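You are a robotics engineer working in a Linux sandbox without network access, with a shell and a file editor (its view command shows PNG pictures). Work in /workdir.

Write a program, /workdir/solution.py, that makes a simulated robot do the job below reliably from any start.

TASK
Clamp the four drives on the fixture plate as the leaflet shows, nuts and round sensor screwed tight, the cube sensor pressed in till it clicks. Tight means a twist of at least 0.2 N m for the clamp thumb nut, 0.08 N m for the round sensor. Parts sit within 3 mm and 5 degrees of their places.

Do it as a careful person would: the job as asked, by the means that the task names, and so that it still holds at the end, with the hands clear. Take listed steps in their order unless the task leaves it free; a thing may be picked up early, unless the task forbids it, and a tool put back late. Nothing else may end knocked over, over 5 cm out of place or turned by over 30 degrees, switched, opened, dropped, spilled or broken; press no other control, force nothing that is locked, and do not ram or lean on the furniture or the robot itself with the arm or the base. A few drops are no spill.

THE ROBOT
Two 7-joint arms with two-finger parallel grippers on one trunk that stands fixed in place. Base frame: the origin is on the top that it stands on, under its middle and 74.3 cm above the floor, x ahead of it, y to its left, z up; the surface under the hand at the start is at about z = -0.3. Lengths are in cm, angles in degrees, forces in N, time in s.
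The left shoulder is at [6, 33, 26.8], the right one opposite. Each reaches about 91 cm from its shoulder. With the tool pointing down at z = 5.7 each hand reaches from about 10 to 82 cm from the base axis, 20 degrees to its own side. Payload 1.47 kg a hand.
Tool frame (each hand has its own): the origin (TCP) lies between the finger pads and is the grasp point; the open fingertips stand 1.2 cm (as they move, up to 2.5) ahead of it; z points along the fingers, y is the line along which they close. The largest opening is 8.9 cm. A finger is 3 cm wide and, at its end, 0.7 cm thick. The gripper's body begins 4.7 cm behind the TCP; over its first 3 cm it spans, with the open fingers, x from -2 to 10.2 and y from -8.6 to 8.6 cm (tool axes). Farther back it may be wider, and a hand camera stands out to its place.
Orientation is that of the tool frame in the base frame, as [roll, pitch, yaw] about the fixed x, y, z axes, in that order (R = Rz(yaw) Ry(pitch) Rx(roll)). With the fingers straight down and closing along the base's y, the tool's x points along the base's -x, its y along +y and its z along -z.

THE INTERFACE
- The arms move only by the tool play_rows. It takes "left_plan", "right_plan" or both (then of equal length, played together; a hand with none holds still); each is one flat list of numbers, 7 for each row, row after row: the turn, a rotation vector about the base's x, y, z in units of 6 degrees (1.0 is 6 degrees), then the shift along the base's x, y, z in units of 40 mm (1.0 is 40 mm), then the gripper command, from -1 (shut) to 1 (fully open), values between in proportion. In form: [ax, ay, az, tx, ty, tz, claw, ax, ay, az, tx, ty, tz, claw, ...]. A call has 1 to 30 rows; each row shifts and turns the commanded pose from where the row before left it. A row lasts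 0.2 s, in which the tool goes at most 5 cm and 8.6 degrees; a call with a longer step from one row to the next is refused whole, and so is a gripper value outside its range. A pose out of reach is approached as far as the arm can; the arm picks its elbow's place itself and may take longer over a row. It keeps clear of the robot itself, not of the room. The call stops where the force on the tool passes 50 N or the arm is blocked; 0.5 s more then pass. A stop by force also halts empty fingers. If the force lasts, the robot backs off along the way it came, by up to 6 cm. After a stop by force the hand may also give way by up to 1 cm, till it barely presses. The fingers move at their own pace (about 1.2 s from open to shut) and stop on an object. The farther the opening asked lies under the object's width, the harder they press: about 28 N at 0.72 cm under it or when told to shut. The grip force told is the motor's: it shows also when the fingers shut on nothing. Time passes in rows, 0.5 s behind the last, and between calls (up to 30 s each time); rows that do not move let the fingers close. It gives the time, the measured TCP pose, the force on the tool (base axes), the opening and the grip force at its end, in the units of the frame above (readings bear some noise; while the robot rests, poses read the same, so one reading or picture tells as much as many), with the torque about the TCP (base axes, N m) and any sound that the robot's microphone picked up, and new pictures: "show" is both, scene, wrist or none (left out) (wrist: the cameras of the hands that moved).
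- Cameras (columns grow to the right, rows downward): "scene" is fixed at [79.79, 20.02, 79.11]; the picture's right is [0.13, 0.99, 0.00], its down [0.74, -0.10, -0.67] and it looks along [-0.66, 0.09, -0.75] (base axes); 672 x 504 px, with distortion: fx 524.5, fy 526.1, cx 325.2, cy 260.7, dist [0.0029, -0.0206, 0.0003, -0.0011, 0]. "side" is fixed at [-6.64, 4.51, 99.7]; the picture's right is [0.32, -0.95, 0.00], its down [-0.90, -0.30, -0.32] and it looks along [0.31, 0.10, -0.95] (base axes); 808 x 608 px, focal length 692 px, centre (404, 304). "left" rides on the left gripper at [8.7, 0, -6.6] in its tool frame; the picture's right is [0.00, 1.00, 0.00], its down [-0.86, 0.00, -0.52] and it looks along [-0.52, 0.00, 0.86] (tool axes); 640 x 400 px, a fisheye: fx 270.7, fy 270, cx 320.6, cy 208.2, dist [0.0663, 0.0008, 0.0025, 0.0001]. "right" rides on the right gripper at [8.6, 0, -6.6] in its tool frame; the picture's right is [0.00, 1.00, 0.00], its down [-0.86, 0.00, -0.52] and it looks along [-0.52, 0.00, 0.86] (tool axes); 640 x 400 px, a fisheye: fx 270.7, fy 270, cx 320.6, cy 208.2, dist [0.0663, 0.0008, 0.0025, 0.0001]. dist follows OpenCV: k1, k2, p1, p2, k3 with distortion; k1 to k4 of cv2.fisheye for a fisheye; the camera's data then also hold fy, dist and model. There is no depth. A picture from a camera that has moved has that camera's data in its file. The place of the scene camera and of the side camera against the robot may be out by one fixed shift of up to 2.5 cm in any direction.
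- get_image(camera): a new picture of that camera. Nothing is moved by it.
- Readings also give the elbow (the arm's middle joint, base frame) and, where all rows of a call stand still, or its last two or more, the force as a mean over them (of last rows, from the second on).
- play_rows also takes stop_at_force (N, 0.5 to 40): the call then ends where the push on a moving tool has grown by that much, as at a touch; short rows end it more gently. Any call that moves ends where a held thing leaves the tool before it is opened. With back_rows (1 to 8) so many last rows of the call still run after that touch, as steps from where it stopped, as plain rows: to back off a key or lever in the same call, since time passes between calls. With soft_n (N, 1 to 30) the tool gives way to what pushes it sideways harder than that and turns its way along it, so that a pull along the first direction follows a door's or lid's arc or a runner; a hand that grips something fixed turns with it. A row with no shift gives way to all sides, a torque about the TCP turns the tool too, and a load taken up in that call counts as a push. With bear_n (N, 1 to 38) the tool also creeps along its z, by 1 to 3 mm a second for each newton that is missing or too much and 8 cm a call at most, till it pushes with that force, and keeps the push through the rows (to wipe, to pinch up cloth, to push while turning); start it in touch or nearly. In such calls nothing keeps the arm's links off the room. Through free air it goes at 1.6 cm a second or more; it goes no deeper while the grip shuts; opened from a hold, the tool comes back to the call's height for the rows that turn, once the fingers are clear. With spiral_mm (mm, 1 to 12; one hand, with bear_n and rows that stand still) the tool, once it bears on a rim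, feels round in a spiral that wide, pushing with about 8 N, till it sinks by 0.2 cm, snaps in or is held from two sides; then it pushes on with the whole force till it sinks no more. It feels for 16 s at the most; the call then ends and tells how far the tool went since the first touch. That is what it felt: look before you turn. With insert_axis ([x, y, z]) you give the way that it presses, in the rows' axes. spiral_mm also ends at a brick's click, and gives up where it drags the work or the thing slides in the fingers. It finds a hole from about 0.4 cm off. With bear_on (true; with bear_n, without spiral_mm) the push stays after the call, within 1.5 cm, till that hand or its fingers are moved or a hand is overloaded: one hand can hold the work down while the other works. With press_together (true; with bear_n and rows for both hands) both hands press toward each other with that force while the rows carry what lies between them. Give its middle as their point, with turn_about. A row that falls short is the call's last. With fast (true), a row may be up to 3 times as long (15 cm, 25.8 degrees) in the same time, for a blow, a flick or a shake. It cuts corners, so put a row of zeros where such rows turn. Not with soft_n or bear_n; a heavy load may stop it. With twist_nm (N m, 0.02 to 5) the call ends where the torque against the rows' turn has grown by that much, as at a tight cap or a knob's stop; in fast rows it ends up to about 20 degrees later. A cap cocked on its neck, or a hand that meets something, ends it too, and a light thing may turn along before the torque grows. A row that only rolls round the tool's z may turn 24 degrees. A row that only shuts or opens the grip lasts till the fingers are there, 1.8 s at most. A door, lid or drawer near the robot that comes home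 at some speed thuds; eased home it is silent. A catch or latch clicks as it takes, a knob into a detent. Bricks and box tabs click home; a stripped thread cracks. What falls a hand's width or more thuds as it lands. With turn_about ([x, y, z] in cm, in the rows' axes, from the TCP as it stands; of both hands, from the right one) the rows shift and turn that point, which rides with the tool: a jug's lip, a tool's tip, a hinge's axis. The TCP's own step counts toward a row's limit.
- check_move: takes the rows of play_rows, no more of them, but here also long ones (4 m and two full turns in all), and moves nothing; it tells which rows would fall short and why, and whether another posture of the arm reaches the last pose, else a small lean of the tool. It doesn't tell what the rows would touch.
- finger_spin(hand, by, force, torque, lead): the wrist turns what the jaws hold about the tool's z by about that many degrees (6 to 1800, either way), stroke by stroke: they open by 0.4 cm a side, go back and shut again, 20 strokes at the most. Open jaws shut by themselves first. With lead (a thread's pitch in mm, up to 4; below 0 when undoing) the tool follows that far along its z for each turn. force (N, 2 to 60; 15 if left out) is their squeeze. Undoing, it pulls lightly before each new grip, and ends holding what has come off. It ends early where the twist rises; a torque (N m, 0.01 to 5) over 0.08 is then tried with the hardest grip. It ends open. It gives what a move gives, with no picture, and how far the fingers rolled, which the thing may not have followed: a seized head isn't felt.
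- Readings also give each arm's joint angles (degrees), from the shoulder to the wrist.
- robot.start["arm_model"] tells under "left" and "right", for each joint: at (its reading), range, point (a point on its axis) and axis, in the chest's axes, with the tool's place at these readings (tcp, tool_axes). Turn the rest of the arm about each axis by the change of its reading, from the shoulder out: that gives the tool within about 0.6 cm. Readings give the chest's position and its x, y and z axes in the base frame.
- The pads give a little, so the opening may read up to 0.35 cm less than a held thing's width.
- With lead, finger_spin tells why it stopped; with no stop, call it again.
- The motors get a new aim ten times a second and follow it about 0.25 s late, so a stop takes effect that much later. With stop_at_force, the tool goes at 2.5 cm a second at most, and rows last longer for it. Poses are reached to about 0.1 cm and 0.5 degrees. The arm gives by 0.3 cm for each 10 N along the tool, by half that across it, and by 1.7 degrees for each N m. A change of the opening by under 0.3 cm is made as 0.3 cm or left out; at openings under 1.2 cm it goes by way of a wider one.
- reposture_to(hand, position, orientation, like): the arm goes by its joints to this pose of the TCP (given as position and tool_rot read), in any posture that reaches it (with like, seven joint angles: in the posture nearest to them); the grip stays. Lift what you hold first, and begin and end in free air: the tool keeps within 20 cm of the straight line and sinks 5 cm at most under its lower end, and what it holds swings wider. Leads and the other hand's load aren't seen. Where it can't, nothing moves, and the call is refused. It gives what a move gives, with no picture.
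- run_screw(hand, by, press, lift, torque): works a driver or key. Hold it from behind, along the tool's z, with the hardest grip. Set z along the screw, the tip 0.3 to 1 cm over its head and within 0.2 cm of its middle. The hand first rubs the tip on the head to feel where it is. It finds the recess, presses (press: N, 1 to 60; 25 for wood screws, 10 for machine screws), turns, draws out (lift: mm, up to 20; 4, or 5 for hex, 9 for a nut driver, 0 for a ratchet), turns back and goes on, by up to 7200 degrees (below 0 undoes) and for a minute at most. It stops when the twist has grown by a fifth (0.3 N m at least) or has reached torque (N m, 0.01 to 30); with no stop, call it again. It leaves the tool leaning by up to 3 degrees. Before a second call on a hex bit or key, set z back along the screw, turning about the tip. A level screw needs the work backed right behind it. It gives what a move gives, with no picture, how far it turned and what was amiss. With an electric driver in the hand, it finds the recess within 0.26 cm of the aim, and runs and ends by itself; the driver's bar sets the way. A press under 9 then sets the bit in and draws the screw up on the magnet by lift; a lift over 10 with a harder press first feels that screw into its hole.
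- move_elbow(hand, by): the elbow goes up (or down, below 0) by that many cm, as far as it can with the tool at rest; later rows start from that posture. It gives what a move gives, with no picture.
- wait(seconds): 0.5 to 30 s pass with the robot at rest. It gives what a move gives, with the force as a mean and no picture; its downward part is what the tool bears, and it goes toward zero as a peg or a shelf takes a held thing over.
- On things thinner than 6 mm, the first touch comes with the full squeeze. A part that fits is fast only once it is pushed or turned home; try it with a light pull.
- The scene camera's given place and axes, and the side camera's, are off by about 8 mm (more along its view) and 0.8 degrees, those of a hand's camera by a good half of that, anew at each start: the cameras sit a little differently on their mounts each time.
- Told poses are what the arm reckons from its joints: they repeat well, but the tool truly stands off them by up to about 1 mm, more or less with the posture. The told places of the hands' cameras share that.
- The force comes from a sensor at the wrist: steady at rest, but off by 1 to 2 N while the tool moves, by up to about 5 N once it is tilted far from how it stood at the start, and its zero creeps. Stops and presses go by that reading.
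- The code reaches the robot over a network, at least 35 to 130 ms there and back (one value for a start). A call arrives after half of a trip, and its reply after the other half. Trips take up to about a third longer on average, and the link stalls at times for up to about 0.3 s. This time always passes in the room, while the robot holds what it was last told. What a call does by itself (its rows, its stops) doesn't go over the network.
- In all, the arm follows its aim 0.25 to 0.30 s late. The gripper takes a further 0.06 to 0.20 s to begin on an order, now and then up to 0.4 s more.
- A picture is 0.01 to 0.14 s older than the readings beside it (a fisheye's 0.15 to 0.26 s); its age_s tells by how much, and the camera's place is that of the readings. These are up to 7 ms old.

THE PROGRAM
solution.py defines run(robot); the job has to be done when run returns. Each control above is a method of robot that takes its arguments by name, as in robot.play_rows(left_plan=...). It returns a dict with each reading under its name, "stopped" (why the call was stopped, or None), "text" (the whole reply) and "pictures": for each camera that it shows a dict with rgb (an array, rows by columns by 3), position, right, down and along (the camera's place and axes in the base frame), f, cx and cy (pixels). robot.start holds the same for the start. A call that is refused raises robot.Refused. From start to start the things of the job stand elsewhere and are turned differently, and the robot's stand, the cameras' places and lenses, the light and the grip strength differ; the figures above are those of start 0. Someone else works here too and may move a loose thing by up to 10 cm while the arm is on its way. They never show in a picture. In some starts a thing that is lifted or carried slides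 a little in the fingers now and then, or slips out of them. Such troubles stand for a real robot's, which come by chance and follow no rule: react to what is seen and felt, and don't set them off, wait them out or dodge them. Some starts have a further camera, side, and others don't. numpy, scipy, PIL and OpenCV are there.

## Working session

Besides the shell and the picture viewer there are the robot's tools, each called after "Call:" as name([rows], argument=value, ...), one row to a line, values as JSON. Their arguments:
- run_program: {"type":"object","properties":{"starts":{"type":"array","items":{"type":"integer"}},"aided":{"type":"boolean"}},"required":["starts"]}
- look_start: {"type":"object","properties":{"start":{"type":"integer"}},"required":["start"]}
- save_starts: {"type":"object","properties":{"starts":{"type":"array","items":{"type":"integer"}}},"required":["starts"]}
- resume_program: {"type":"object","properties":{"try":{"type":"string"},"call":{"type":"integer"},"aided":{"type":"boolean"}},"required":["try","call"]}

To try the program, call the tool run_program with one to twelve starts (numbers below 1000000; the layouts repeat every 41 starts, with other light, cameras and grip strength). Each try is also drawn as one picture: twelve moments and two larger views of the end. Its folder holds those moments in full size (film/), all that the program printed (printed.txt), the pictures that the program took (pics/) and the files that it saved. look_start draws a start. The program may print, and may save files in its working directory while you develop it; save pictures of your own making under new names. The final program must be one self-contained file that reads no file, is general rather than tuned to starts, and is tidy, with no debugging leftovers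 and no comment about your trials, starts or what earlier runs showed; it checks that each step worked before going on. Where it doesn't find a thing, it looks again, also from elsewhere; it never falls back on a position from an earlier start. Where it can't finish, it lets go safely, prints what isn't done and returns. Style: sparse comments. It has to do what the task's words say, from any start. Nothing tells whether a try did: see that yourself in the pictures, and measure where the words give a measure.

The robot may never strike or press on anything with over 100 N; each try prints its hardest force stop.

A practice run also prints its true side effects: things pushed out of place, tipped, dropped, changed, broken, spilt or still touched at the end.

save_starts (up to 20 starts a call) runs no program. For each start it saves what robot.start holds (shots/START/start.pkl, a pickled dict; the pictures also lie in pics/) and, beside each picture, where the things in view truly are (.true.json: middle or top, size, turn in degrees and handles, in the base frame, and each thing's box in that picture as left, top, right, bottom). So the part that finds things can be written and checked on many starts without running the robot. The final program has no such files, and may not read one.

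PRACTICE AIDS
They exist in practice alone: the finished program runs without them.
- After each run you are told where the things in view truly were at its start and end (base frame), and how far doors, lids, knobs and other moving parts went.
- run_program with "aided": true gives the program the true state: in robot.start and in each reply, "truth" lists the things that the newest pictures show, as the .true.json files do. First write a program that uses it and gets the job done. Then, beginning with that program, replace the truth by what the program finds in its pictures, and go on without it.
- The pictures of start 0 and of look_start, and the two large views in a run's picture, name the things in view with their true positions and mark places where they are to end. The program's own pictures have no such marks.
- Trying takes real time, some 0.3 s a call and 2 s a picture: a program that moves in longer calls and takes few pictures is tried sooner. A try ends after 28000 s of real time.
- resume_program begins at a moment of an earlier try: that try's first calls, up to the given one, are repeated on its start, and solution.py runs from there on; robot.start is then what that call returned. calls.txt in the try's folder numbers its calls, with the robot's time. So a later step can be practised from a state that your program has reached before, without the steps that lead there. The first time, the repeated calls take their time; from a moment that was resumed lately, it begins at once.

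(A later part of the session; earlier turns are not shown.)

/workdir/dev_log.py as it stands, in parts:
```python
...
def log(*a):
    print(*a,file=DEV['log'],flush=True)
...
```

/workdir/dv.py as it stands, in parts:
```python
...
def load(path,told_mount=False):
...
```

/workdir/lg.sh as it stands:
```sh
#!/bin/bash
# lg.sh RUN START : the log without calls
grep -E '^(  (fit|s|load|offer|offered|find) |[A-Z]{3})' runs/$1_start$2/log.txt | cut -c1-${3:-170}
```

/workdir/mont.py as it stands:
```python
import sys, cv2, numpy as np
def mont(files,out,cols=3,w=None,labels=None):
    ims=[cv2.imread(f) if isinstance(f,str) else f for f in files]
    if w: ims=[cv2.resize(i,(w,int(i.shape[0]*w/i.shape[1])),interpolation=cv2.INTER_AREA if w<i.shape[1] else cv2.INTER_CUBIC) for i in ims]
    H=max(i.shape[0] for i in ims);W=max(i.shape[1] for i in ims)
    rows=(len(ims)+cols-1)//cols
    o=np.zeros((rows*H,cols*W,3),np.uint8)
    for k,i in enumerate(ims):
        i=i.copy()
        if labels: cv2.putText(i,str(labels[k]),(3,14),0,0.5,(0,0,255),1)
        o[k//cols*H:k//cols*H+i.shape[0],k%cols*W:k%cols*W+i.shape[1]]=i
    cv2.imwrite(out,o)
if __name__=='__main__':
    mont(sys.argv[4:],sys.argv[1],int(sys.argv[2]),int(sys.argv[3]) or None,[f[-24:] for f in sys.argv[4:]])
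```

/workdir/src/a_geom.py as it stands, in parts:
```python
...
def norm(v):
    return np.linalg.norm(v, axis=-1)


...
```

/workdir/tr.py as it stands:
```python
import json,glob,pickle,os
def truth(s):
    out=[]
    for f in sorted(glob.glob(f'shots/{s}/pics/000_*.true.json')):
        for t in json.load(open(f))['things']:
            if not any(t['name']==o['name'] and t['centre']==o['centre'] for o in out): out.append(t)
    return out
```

Call:
run_program(starts=[1,5,14], aided=true)

```text
start 1: the program ran to its end; ended at 54 s after 40 calls; force stops 0; side effects: fx nut0 is still touched; picture: runs/019_start1/film.png
truly, at the start (base frame, cm): fixture plate middle [22.4, 10.1, 5.2], turned -28.0 degrees; comb block middle [49.6, 24.7, 1.1], turned -80.0 degrees; comb block middle [47.0, -5.6, 1.1], turned 75.0 degrees; red test drive middle [30.0, 25.9, 3.7], turned -99.0 degrees; yellow test drive middle [30.8, 31.0, 3.7], turned -99.0 degrees; blue test drive middle [29.6, 23.3, 3.7], turned -99.0 degrees; green test drive middle [30.4, 28.5, 3.7], turned -99.0 degrees; spacer sleeve middle [37.9, -5.5, 3.9], turned -95.0 degrees; spacer sleeve middle [37.4, -11.1, 3.9], turned -95.0 degrees; clamp bar middle [41.9, 7.8, 0.4], turned -95.0 degrees; clamp thumb nut middle [35.9, -15.9, 0.6], turned -107.0 degrees; clamp thumb nut middle [15.5, -16.3, 0.6], turned 89.0 degrees; round sensor middle [36.3, 10.2, 0.4], turned 171.0 degrees; cube sensor middle [42.6, -16.2, 0.4], turned -84.0 degrees; drive fixture leaflet middle [61.5, 0.3, 12.9], turned -95.0 degrees; peg board middle [31.5, -7.7, 0.7], turned -95.0 degrees
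truly, at the end (base frame, cm): fixture plate middle [22.1, 10.5, 5.2], turned -25.0 degrees; comb block middle [49.6, 24.7, 1.1], turned -80.0 degrees; comb block middle [47.0, -5.6, 1.1], turned 75.0 degrees; red test drive middle [30.0, 25.9, 3.7], turned -99.0 degrees; yellow test drive middle [30.8, 31.0, 3.7], turned -99.0 degrees; blue test drive middle [29.6, 23.3, 3.7], turned -99.0 degrees; green test drive middle [30.4, 28.5, 3.7], turned -99.0 degrees; spacer sleeve middle [37.9, -5.5, 3.9], turned -95.0 degrees; spacer sleeve middle [37.4, -11.1, 3.9], turned -95.0 degrees; clamp bar middle [41.9, 7.8, 0.4], turned -95.0 degrees; clamp thumb nut middle [15.6, 13.4, 11.6], turned -132.0 degrees; clamp thumb nut middle [15.5, -16.3, 0.6], turned 89.0 degrees; round sensor middle [36.3, 10.2, 0.4], turned 171.0 degrees; cube sensor middle [42.6, -16.2, 0.4], turned -84.0 degrees; drive holder middle [30.2, 27.2, 0.8], turned -99.0 degrees; peg board middle [31.5, -7.7, 0.7], turned -95.0 degrees

start 5: the program ran to its end; ended at 0 s after 0 calls; force stops 0; side effects: none; picture: runs/019_start5/film.png
truly, at the start (base frame, cm): fixture plate middle [28.1, 16.5, 5.2], turned -90.0 degrees; comb block middle [43.0, 36.1, 1.1], turned -159.0 degrees; comb block middle [42.0, 20.0, 1.1], turned -81.0 degrees; red test drive middle [26.6, 32.8, 3.7], turned -98.0 degrees; yellow test drive middle [27.3, 37.9, 3.7], turned -98.0 degrees; blue test drive middle [26.2, 30.2, 3.7], turned -98.0 degrees; green test drive middle [26.9, 35.3, 3.7], turned -98.0 degrees; spacer sleeve middle [38.6, 2.4, 3.8], turned -87.0 degrees; spacer sleeve middle [38.8, -3.2, 3.8], turned -87.0 degrees; clamp bar middle [10.4, 16.5, 0.4], turned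 -48.0 degrees; clamp thumb nut middle [43.1, -12.9, 0.5], turned 138.0 degrees; clamp thumb nut middle [16.4, 5.7, 0.5], turned 173.0 degrees; round sensor middle [19.2, -0.6, 0.4], turned 82.0 degrees; cube sensor middle [32.6, -9.5, 0.4], turned 66.0 degrees; peg board middle [32.5, -0.7, 0.7], turned -87.0 degrees; memory strip middle [30.7, -13.8, 1.7], turned 0.0 degrees
truly, at the end (base frame, cm): fixture plate middle [28.1, 16.5, 5.2], turned -90.0 degrees; comb block middle [43.0, 36.1, 1.1], turned -159.0 degrees; comb block middle [42.0, 20.0, 1.1], turned -81.0 degrees; red test drive middle [26.6, 32.8, 3.7], turned -98.0 degrees; yellow test drive middle [27.3, 37.9, 3.7], turned -98.0 degrees; blue test drive middle [26.2, 30.2, 3.7], turned -98.0 degrees; green test drive middle [26.9, 35.3, 3.7], turned -98.0 degrees; spacer sleeve middle [38.6, 2.4, 3.8], turned -87.0 degrees; spacer sleeve middle [38.8, -3.2, 3.8], turned -87.0 degrees; clamp bar middle [10.4, 16.5, 0.4], turned -48.0 degrees; clamp thumb nut middle [43.1, -12.9, 0.5], turned 138.0 degrees; clamp thumb nut middle [16.4, 5.7, 0.5], turned 173.0 degrees; round sensor middle [19.2, -0.6, 0.4], turned 82.0 degrees; cube sensor middle [32.6, -9.5, 0.4], turned 66.0 degrees; peg board middle [32.5, -0.7, 0.7], turned -87.0 degrees; memory strip middle [30.7, -13.8, 1.7], turned 0.0 degrees

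start 14: the program ran to its end; ended at 59 s after 41 calls; force stops 0; side effects: fx nut0 is still touched; picture: runs/019_start14/film.png
truly, at the start (base frame, cm): fixture plate middle [20.3, 17.3, 5.6], turned 172.0 degrees; comb block middle [43.6, 21.9, 1.5], turned -115.0 degrees; comb block middle [42.0, 3.8, 1.5], turned 78.0 degrees; red test drive middle [27.0, 31.0, 4.1], turned -105.0 degrees; yellow test drive middle [28.3, 36.0, 4.1], turned -105.0 degrees; blue test drive middle [26.3, 28.5, 4.1], turned -105.0 degrees; green test drive middle [27.7, 33.5, 4.1], turned -105.0 degrees; spacer sleeve middle [32.3, -1.1, 4.2], turned -95.0 degrees; spacer sleeve middle [31.9, -6.7, 4.2], turned -95.0 degrees; clamp bar middle [36.9, 18.8, 0.8], turned -97.0 degrees; clamp thumb nut middle [13.8, -7.8, 0.9], turned -132.0 degrees; clamp thumb nut middle [26.3, -10.2, 0.9], turned -138.0 degrees; round sensor middle [33.8, 5.1, 0.8], turned 124.0 degrees; cube sensor middle [14.4, 6.3, 0.8], turned -150.0 degrees; drive fixture leaflet middle [57.1, 11.9, 13.2], turned -95.0 degrees; peg board middle [25.9, -3.4, 1.1], turned -95.0 degrees
truly, at the end (base frame, cm): fixture plate middle [19.8, 17.3, 5.6], turned 177.0 degrees; comb block middle [43.6, 21.9, 1.5], turned -115.0 degrees; comb block middle [42.0, 3.8, 1.5], turned 78.0 degrees; red test drive middle [27.0, 31.0, 4.1], turned -105.0 degrees; yellow test drive middle [28.3, 36.0, 4.1], turned -105.0 degrees; blue test drive middle [26.3, 28.5, 4.1], turned -105.0 degrees; green test drive middle [27.7, 33.5, 4.1], turned -105.0 degrees; spacer sleeve middle [32.3, -1.1, 4.2], turned -95.0 degrees; spacer sleeve middle [31.9, -6.7, 4.2], turned -95.0 degrees; clamp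 bar middle [36.9, 18.8, 0.8], turned -97.0 degrees; clamp thumb nut middle [27.0, 16.9, 12.0], turned -127.0 degrees; clamp thumb nut middle [26.3, -10.2, 0.9], turned -138.0 degrees; round sensor middle [33.8, 5.1, 0.8], turned 124.0 degrees; cube sensor middle [14.4, 6.3, 0.8], turned -150.0 degrees; drive holder middle [27.3, 32.3, 1.2], turned -105.0 degrees; peg board middle [25.9, -3.4, 1.1], turned -95.0 degrees
```

```bash
cd /workdir && for s in 1 14; do grep -E "^(SCAN|UNDO|TRUTH|Trace|[A-Z][a-z]*Error)" runs/019_start$s/log.txt; done; tail -3 runs/019_start5/log.txt; grep -A14 -m1 "SCAN.* 0.30" runs/019_start1/log.txt | cut -c1-220
```

```text
SCAN [-0.5 -0.9  0. ] 0.35 touch [ 0.36  0.05 -1.01] pressed [ 0.38  0.03 -1.01] F [-0.04  0.36 -3.  ] w 2.64 lifts True [ 0.37 -0.02 -1.41]
SCAN [-0.5 -0.9  0. ] 0.30 touch [ 0.31 -0.01 -1.01] pressed [ 0.32 -0.01 -1.01] F [-0.38  0.77 -3.1 ] w 2.64 lifts True [ 0.3   0.03 -1.41]
SCAN [-0.5 -0.9  0. ] 0.25 touch [ 0.21 -0.03 -0.95] pressed [ 0.27  0.   -0.79] F [0.4  1.82 0.2 ] w 2.51 lifts True [ 0.27 -0.   -1.46]
SCAN [-0.5 -0.9  0. ] 0.20 touch [ 0.19  0.05 -0.68] pressed [ 0.19  0.05 -0.68] F [-1.76  4.79 -4.2 ] w 2.51 lifts False [ 0.16  0.07 -0.68]
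UNDO 0 False [ 0.2   0.08 -0.65]
UNDO 1 False [ 0.25  0.1  -0.67]
UNDO 2 False [ 0.24  0.07 -0.65]
UNDO 3 False [ 0.2   0.09 -0.65]
SCAN [-0.9 -0.4  0. ] 0.35 touch [ 0.35 -0.03 -0.93] pressed [ 0.34 -0.06 -0.93] F [ 0.24  0.21 -3.3 ] w 2.61 lifts True [ 0.37  0.01 -1.43]
SCAN [-0.9 -0.4  0. ] 0.30 touch [ 0.25 -0.01 -0.94] pressed [ 0.24 -0.04 -0.94] F [ 0.04  0.45 -3.  ] w 2.61 lifts True [ 0.26  0.02 -1.36]
SCAN [-0.9 -0.4  0. ] 0.25 touch [ 0.25 -0.03 -0.91] pressed [ 0.24 -0.04 -0.91] F [ 0.28  0.65 -3.2 ] w 2.61 lifts True [ 0.24  0.01 -1.43]
SCAN [-0.9 -0.4  0. ] 0.20 touch [ 0.14 -0.01 -0.75] pressed [ 0.14 -0.01 -0.75] F [ 0.74  0.84 -3.2 ] w 2.52 lifts False [ 0.11  0.02 -0.75]
UNDO 0 False [ 0.2   0.03 -0.72]
UNDO 1 False [ 0.13  0.08 -0.72]
UNDO 2 False [ 0.12 -0.   -0.71]
UNDO 3 False [ 0.07  0.11 -0.74]
    ^^^^^^^^
TypeError: cannot unpack non-iterable NoneType object

SCAN [-0.5 -0.9  0. ] 0.30 touch [ 0.31 -0.01 -1.01] pressed [ 0.32 -0.01 -1.01] F [-0.38  0.77 -3.1 ] w 2.64 lifts True [ 0.3   0.03 -1.41]
   #23 34.9 l play_r1  p[15.93,13.31,14.2] r[179.9,0.1,-117.8] F[0.0,0.2,-0.3] T[-0.04,-0.02,-0.01] w2.64/27.6  
   #24 36.2 l play_r4 {stop_at_force: 4} p[15.97,13.28,13.74] r[180.0,0.1,-117.8] F[0.2,0.1,-0.5] T[-0.03,0.02,-0.01] w2.6/28.1  stopped in row 4 (left hand): the force on the tool changed by as much as was asked; the co
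   #25 37.0 l play_r1  p[15.9,13.24,13.58] r[179.9,0.1,-117.9] F[-1.3,0.5,-0.1] T[-0.07,0.06,0.0] w2.51/28.1  
   #27 39.0 l play_r2 {stop_at_force: 4} p[15.92,13.24,14.25] r[-180.0,0.0,-117.8] F[0.2,0.0,-0.6] T[-0.01,0.02,0.0] w2.51/27.8  
SCAN [-0.5 -0.9  0. ] 0.25 touch [ 0.21 -0.03 -0.95] pressed [ 0.27  0.   -0.79] F [0.4  1.82 0.2 ] w 2.51 lifts True [ 0.27 -0.   -1.46]
   #28 39.8 l play_r1  p[15.91,13.26,14.22] r[179.9,0.1,-117.8] F[0.1,0.0,-0.6] T[-0.01,0.01,-0.01] w2.51/28.0  
   #29 41.3 l play_r4 {stop_at_force: 4} p[15.91,13.34,13.47] r[179.9,0.1,-117.8] F[0.2,-0.7,-2.3] T[-0.01,-0.01,0.01] w2.51/28.3  stopped in row 4 (left hand): the force on the tool changed by as much as was asked; the 
   #30 42.1 l play_r1  p[15.91,13.34,13.47] r[179.8,0.2,-117.8] F[-3.2,4.0,3.8] T[0.07,0.03,0.01] w2.51/28.1  
   #32 44.3 l play_r3 {stop_at_force: 4} p[15.9,13.37,13.47] r[179.8,0.1,-117.8] F[-1.0,2.1,-0.3] T[0.02,0.06,0.02] w2.51/27.4  stopped in row 3 (left hand): the force on the tool changed by as much as was asked; the com
SCAN [-0.5 -0.9  0. ] 0.20 touch [ 0.19  0.05 -0.68] pressed [ 0.19  0.05 -0.68] F [-1.76  4.79 -4.2 ] w 2.51 lifts False [ 0.16  0.07 -0.68]
   #33 45.6 l play_r4  p[15.95,13.29,13.45] r[179.9,0.0,-93.3] F[0.4,1.3,0.2] T[-0.05,0.01,-0.28] w2.67/28.0  
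   #34 46.6 l play_r2 {stop_at_force: 4} p[15.88,13.34,13.44] r[179.8,0.1,-93.0] F[-2.6,2.0,0.2] T[-0.02,0.02,-0.13] w2.67/28.1  stopped in row 2 (left hand): the force on the tool changed by as much as was asked; the co
UNDO 0 False [ 0.2   0.08 -0.65]
   #35 48.0 l play_r4  p[15.92,13.25,13.48] r[-179.9,0.0,-68.1] F[0.7,0.9,0.1] T[-0.03,0.02,-0.27] w2.51/27.8  
```

```bash
cd /workdir && export OMP_NUM_THREADS=1; cat > t25.py <<'E'
import re,sys,numpy as np,collections
D=collections.defaultdict(list)
for f in sys.argv[1:]:
    for l in open(f+'/log.txt'):
        m=re.match(r'  fit v\d+ (.*?) (\d) (\S+) e(\S+) p(\S+) s\S+ n(\d+) moved .*? (off\[(.*?)\]|-$)',l)
        if m and int(m[6])>6:
            o=np.array(m[8].split(),float) if m[8] else np.ones(3)*9
            k=re.sub('first |second ','',m[1]);D[k,np.linalg.norm(o)<.5].append((float(m[4]),float(m[5]),float(m[4])*float(m[5]),*o))
np.set_printoptions(precision=2,suppress=True,linewidth=200)
for k in sorted(D):
    A=np.array(D[k]);q=[0,5,50] if k[1] else [50,95,100]
    print(k,len(A),'e',np.percentile(A[:,0],q),'p',np.percentile(A[:,1],q),'s',np.percentile(A[:,2],q),'z %.2f+-%.2f'%(A[:,5].mean(),A[:,5].std()) if k[1] else '')
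E
python3 t25.py runs/015_start* runs/016_start*; grep -h "^  s fixture" runs/01[56]_start*/log.txt; for s in 0 1 6; do awk '/STEP round/{f=1} /STEP first comb/{f=0} f' runs/016_start$s/log.txt | grep -B5 -m1 "finger" | cut -c1-200; done
```

```text
('blue drive', np.True_) 25 e [0.61 0.62 0.83] p [0.83 0.86 0.97] s [0.51 0.57 0.78] z 0.04+-0.07
('board', np.False_) 6 e [0.76 0.84 0.87] p [0.96 0.97 0.97] s [0.73 0.82 0.84] 
('board', np.True_) 22 e [0.7  0.71 0.74] p [0.95 0.96 0.96] s [0.67 0.68 0.71] z -0.08+-0.03
('clamp bar', np.False_) 2 e [0.14 0.14 0.14] p [0.26 0.27 0.27] s [0.03 0.04 0.04] 
('clamp bar', np.True_) 37 e [0.72 0.73 0.81] p [0.71 0.73 0.94] s [0.51 0.57 0.7 ] z -0.04+-0.06
('comb', np.False_) 2 e [0.21 0.24 0.24] p [0.76 0.83 0.84] s [0.16 0.2  0.2 ] 
('comb', np.True_) 48 e [0.56 0.57 0.64] p [0.88 0.93 0.97] s [0.52 0.53 0.62] z 0.12+-0.05
('cube sensor', np.True_) 17 e [0.53 0.53 0.55] p [0.78 0.78 0.8 ] s [0.42 0.43 0.44] z 0.11+-0.06
('fixture plate', np.False_) 1 e [0.64 0.64 0.64] p [0.85 0.85 0.85] s [0.54 0.54 0.54] 
('fixture plate', np.True_) 87 e [0.45 0.47 0.55] p [0.46 0.58 0.92] s [0.26 0.32 0.49] z 0.06+-0.09
('green drive', np.False_) 2 e [0.13 0.13 0.13] p [0.07 0.08 0.08] s [0.01 0.01 0.01] 
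('green drive', np.True_) 23 e [0.61 0.66 0.78] p [0.55 0.61 0.95] s [0.42 0.5  0.65] z 0.06+-0.05
('rack', np.False_) 14 e [0.7 0.8 0.8] p [0.69 0.83 0.9 ] s [0.52 0.56 0.57] 
('red drive', np.True_) 24 e [0.71 0.73 0.86] p [0.83 0.84 0.93] s [0.61 0.68 0.79] z 0.04+-0.05
('round sensor', np.False_) 77 e [0.12 0.18 0.44] p [0.   0.05 0.84] s [0.   0.01 0.37] 
('round sensor', np.True_) 70 e [0.26 0.29 0.58] p [0.07 0.34 0.86] s [0.02 0.1  0.49] z 0.09+-0.07
('sleeve', np.False_) 17 e [0.15 0.3  0.65] p [0.11 0.28 0.9 ] s [0.02 0.14 0.59] 
('sleeve', np.True_) 84 e [0.43 0.46 0.59] p [0.36 0.44 0.78] s [0.17 0.2  0.46] z 0.03+-0.07
('thumb nut', np.False_) 78 e [0.14 0.75 0.79] p [0.05 0.89 0.91] s [0.01 0.64 0.7 ] 
('thumb nut', np.True_) 125 e [0.48 0.56 0.64] p [0.42 0.71 0.9 ] s [0.21 0.43 0.57] z 0.11+-0.04
('yellow drive', np.False_) 2 e [0.14 0.14 0.14] p [0.12 0.18 0.19] s [0.02 0.03 0.03] 
('yellow drive', np.True_) 22 e [0.66 0.67 0.81] p [0.84 0.88 0.96] s [0.6  0.63 0.77] z 0.05+-0.06
  s fixture plate [14.28 13.65  5.35] off[-0.02  0.05 -0.05] yaw0.0 tilt0.1/0
  s fixture plate [22.38 10.15  5.13] off[-0.02  0.05 -0.07] yaw0.4 tilt0.2/0
  s fixture plate [20.22 17.35  5.53] off[-0.08  0.05 -0.07] yaw-0.2 tilt0.3/0
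  s fixture plate [23.34 46.19  5.36] off[-0.06 -0.01 -0.14] yaw0.3 tilt0.1/0
  s fixture plate [14.26 13.65  5.41] off[-0.04  0.05  0.01] yaw0.0 tilt0.5/0
  s fixture plate [22.4  10.14  5.29] off[0.   0.04 0.09] yaw0.4 tilt0.2/0
  s fixture plate [20.24 17.34  5.65] off[-0.06  0.04  0.05] yaw-0.1 tilt0.4/0
  s fixture plate [23.35 46.2   5.55] off[-0.05  0.    0.05] yaw0.3 tilt0.3/0
   #85 170.8 r play_r6 {stop_at_force: 4} p[9.94,5.35,6.34] r[-179.6,-0.9,37.1] F[0.5,0.8,0.5] T[0.02,0.02,0.0] w1.6/27.8  stopped in row 4 (right hand): the force on the tool changed by as much as wa
   #86 171.8 r play_r2 {stop_at_force: 10} p[9.93,5.39,6.84] r[-179.6,-0.9,37.1] F[0.1,0.2,-0.4] T[-0.03,0.01,0.0] w1.6/28.0  
   #87 172.6 r play_r1 {stop_at_force: 8} p[9.95,5.5,6.79] r[-179.6,-0.8,37.1] F[0.1,0.0,-0.3] T[0.0,0.02,0.0] w1.6/27.8  
   #88 174.1 r play_r7 {stop_at_force: 4} p[9.97,5.52,6.16] r[-179.5,-0.9,37.1] F[0.0,0.2,0.0] T[-0.02,0.03,0.01] w1.6/28.0  stopped in row 5 (right hand): the force on the tool changed by as much as 
  offered [0.07 0.07 0.67]
   #89 178.8 r finger {by: 10,torque: 0.12,lead: 0.6} p[9.95,5.47,6.14] r[-179.5,-0.9,26.7] F[0.1,0.1,0.2] T[-0.02,0.04,0.0] w2.48/0.1 q[60,2,24,147,-3,30,60] d0 fingers rolled: 10.0 | strokes: 1
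   #104 185.2 l play_r6 {stop_at_force: 4} p[26.53,1.95,5.95] r[179.5,0.1,-117.6] F[0.0,-0.1,0.6] T[-0.07,-0.07,0.01] w1.61/27.9  stopped in row 5 (left hand): the force on the tool changed by as much
   #105 186.1 l play_r1 {stop_at_force: 10} p[26.51,1.98,6.49] r[179.5,0.1,-117.7] F[0.1,0.3,-0.2] T[-0.04,0.0,0.0] w1.61/27.6  
   #106 186.9 l play_r1 {stop_at_force: 8} p[26.49,1.99,6.45] r[179.4,0.1,-117.7] F[0.1,0.3,-0.3] T[-0.04,0.0,0.0] w1.61/28.3  
   #107 188.2 l play_r5 {stop_at_force: 4} p[26.5,2.0,5.94] r[179.5,0.1,-117.6] F[0.5,-1.0,-2.2] T[-0.08,-0.04,0.01] w1.61/28.0  stopped in row 4 (left hand): the force on the tool changed by as much 
  offered [-0.01 -0.01  0.43]
   #108 194.1 l finger {by: 45,torque: 0.12,lead: 0.6} p[26.49,2.02,5.92] r[179.5,0.0,-162.6] F[0.3,0.5,0.2] T[-0.07,0.04,0.0] w2.48/0.1 q[35,0,21,149,-1,31,-106] d0 fingers rolled: 45.0 | strokes: 1
  fit v16 round sensor 1 0.25 e0.53 p0.93 s0.49 n65 moved [-0.   -0.02 -0.02] off[-0.01  0.04  0.07] yaw-89.3 tilt96.5/95
  fit v16 round sensor 2 0.08 e0.57 p0.95 s0.54 n107 moved [-0.    0.02  0.  ] off[-0.01  0.06  0.07] yaw-89.2 tilt97.0/95
   #58 111.0 l play_r9 {stop_at_force: 5.0} p[35.9,29.34,3.66] r[179.7,-7.2,98.7] F[-0.6,0.2,-0.2] T[-0.02,-0.1,-0.02] w2.82/0.1  
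   #59 112.5 l play_r1  p[35.91,29.38,3.81] r[179.7,-7.3,98.8] F[-1.1,0.7,3.5] T[0.0,0.03,0.0] w1.73/28.3  
   #60 113.7 l play_r6 {stop_at_force: 38} p[35.9,29.4,5.03] r[179.6,-7.2,98.8] F[-0.3,0.4,-0.2] T[-0.05,-0.05,-0.02] w0.0/22.9  stopped in row 4 (left hand): the held thing left the tool; the command
TROUBLE the round sensor slipped out of the fingers
```

```bash
cd /workdir && ./lg.sh 016 1 170 | awk '/not seen in its seat/{f=1} f' | head -32; grep -h SLID runs/01[56]_start*/log.txt; grep -h -B1 "slipped" runs/01[56]_start*/log.txt | sed -E 's/ r\[.*\] w/ w/' | cut -c1-150
```

```text
TROUBLE the first thumb nut is not seen in its seat
LOCATE first thumb nut
  fit v79 fixture plate 4 0.25 e0.64 p0.85 s0.55 n450 moved [-0.04  0.09  0.2 ] -
  fit v79 first thumb nut 4 0.25 e0.12 p0.05 s0.01 n109 moved [-0.15  0.01 -0.69] -
  fit v79 first thumb nut 4 0.25 e0.10 p0.05 s0.00 n34 moved [ 0.24 -0.01  0.31] -
  fit v79 first thumb nut 4 0.25 e0.12 p0.05 s0.01 n110 moved [-0.15 -0.01 -0.7 ] -
  fit v79 first thumb nut 4 0.25 e0.08 p0.07 s0.01 n177 moved [ 0.16 -0.24  0.  ] -
  find first thumb nut False ([0.25, 0.25, 0.24], [0.03, 0.02, 0.12, 0.16, 0.02, 0.09, 0.01, 0.05, 0.01]) s0.17 2s
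  fit v90 fixture plate 11 0.25 e0.64 p0.83 s0.54 n434 moved [ 0.04  0.1  -0.17] -
  fit v90 first thumb nut 11 0.25 e0.02 p0.05 s0.00 n92 moved [ 0.02 -0.08  0.04] -
  fit v90 first thumb nut 11 0.25 e0.17 p0.05 s0.01 n80 moved [ 0.15 -0.01 -1.07] -
  fit v90 first thumb nut 11 0.25 e0.05 p0.05 s0.00 n130 moved [-0.21  0.12  0.19] -
  fit v90 second thumb nut 11 0.25 e0.84 p0.89 s0.75 n89 moved [ 0.   -0.02 -0.  ] -
  fit v90 cube sensor 11 0.25 e0.64 p0.59 s0.38 n72 moved [ 0.03 -0.02 -0.05] -
  fit v90 rack 11 0.25 e0.89 p0.98 s0.87 n264 moved [-0.01  0.03 -0.04] -
  fit v90 board 11 0.25 e0.95 p0.98 s0.92 n427 moved [ 0.01 -0.01 -0.12] -
  find first thumb nut True ([0.42, 0.42, 0.41], [0.24, 0.25, 0.16, 0.4, 0.32, 0.05, 0.03, 0.21, 0.3, 0.18, 0.11, 0.03, 0.19, 0.24, 0.22]) s0.47 3s
LOCATED first thumb nut [ 15.64 -16.04   0.99] -
PLAN first thumb nut sweep 30 ('left', 'cost 4.8', 'open 3.56', 'bench', array([40.08,  5.62,  1.  ])) 0s
TROUBLE the left arm finds no way to [ 16. -16.  18.]
LOCATE first thumb nut
  fit v94 first thumb nut 4 0.25 e0.47 p0.89 s0.42 n81 moved [-0.07 -0.02  0.15] -
  fit v94 first thumb nut 4 0.25 e0.01 p0.05 s0.00 n114 moved [0.31 0.13 0.2 ] -
  fit v94 first thumb nut 4 0.25 e0.10 p0.05 s0.00 n36 moved [-0.28 -0.37 -0.56] -
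  fit v94 first thumb nut 4 0.25 e0.04 p0.05 s0.00 n31 moved [-0.13 -0.04  0.01] -
  fit v94 second thumb nut 4 0.25 e0.79 p0.88 s0.69 n83 moved [-0.07 -0.02 -0.  ] -
LOCATED first thumb nut [ 15.57 -16.07   1.15] -
PLAN first thumb nut sweep 30 ('right', 'cost 4.8', 'open 3.56', 'bench', array([40.08,  5.62,  1.  ])) 0s
  fit v95 first thumb nut 1 0.25 e0.42 p0.86 s0.36 n38 moved [0.14 0.09 0.05] -
  fit v96 first thumb nut 1 0.25 e0.40 p0.75 s0.30 n62 moved [ 0.13  0.09 -0.14] -
TROUBLE the first thumb nut is no longer where it was
LOCATE first thumb nut
  load v33 close e0.50 n78 wide e0.59 SLID by [ 0.15 -0.02  0.49] 1.4 off[-0.09  0.01  0.  ] yaw0.1 tilt2.0/2
  load v24 close e0.64 n63 wide e0.69 SLID by [ 0.1  -0.02 -0.06] 8.5 off[0.03 0.01 0.04] yaw-3.1 tilt90.2/91
  load v38 close e0.35 n186 wide e0.60 SLID by [ 0.05 -0.03  0.44] 0.4 off[ 0.06 -0.03  0.1 ] yaw0.1 tilt0.6/1
   #291 699.0 l play_r5 {stop_at_force: 38} p[24.71,39.72,10.31] w0.0/22.0  stopped in row 5 (left hand): the held thing left the tool; the commanded 
TROUBLE the yellow drive slipped out of the fingers
--
   #365 804.7 l play_r5 {stop_at_force: 38} p[25.05,37.18,10.51] w0.16/1.2  
TROUBLE the green drive slipped out of the fingers
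--
   #60 113.7 l play_r6 {stop_at_force: 38} p[35.9,29.4,5.03] w0.0/22.9  stopped in row 4 (left hand): the held thing left the tool; the commanded pose
TROUBLE the round sensor slipped out of the fingers
```

```bash
cd /workdir && ls runs/016_start1 runs/016_start1/film; cat runs/016_start1/*.txt 2>/dev/null | grep -a "truly, at the end" | head -2; python3 - <<'E'
import sys;sys.argv=['x']
from dv import *
W,H,V=load('runs/016_start1',True)
mont([V[i].rgb[...,::-1] for i in (76,77,78,79)],'v/a.png',2)
for i in (76,77,78,79): print([(t['name'],t['centre'],t['tilt']) for t in V[i].d['truth'] if 'nut' in t['name']])
E
```

```text
runs/016_start1:
calls.txt
film
film.png
log.txt
pics
printed.txt
solution.py
states.pkl
views.pkl

runs/016_start1/film:
00_0s.png
01_35s.png
02_84s.png
03_121s.png
04_168s.png
05_250s.png
06_329s.png
07_459s.png
08_630s.png
09_824s.png
10_915s.png
11_1026s.png
[]
[]
[]
[]
```

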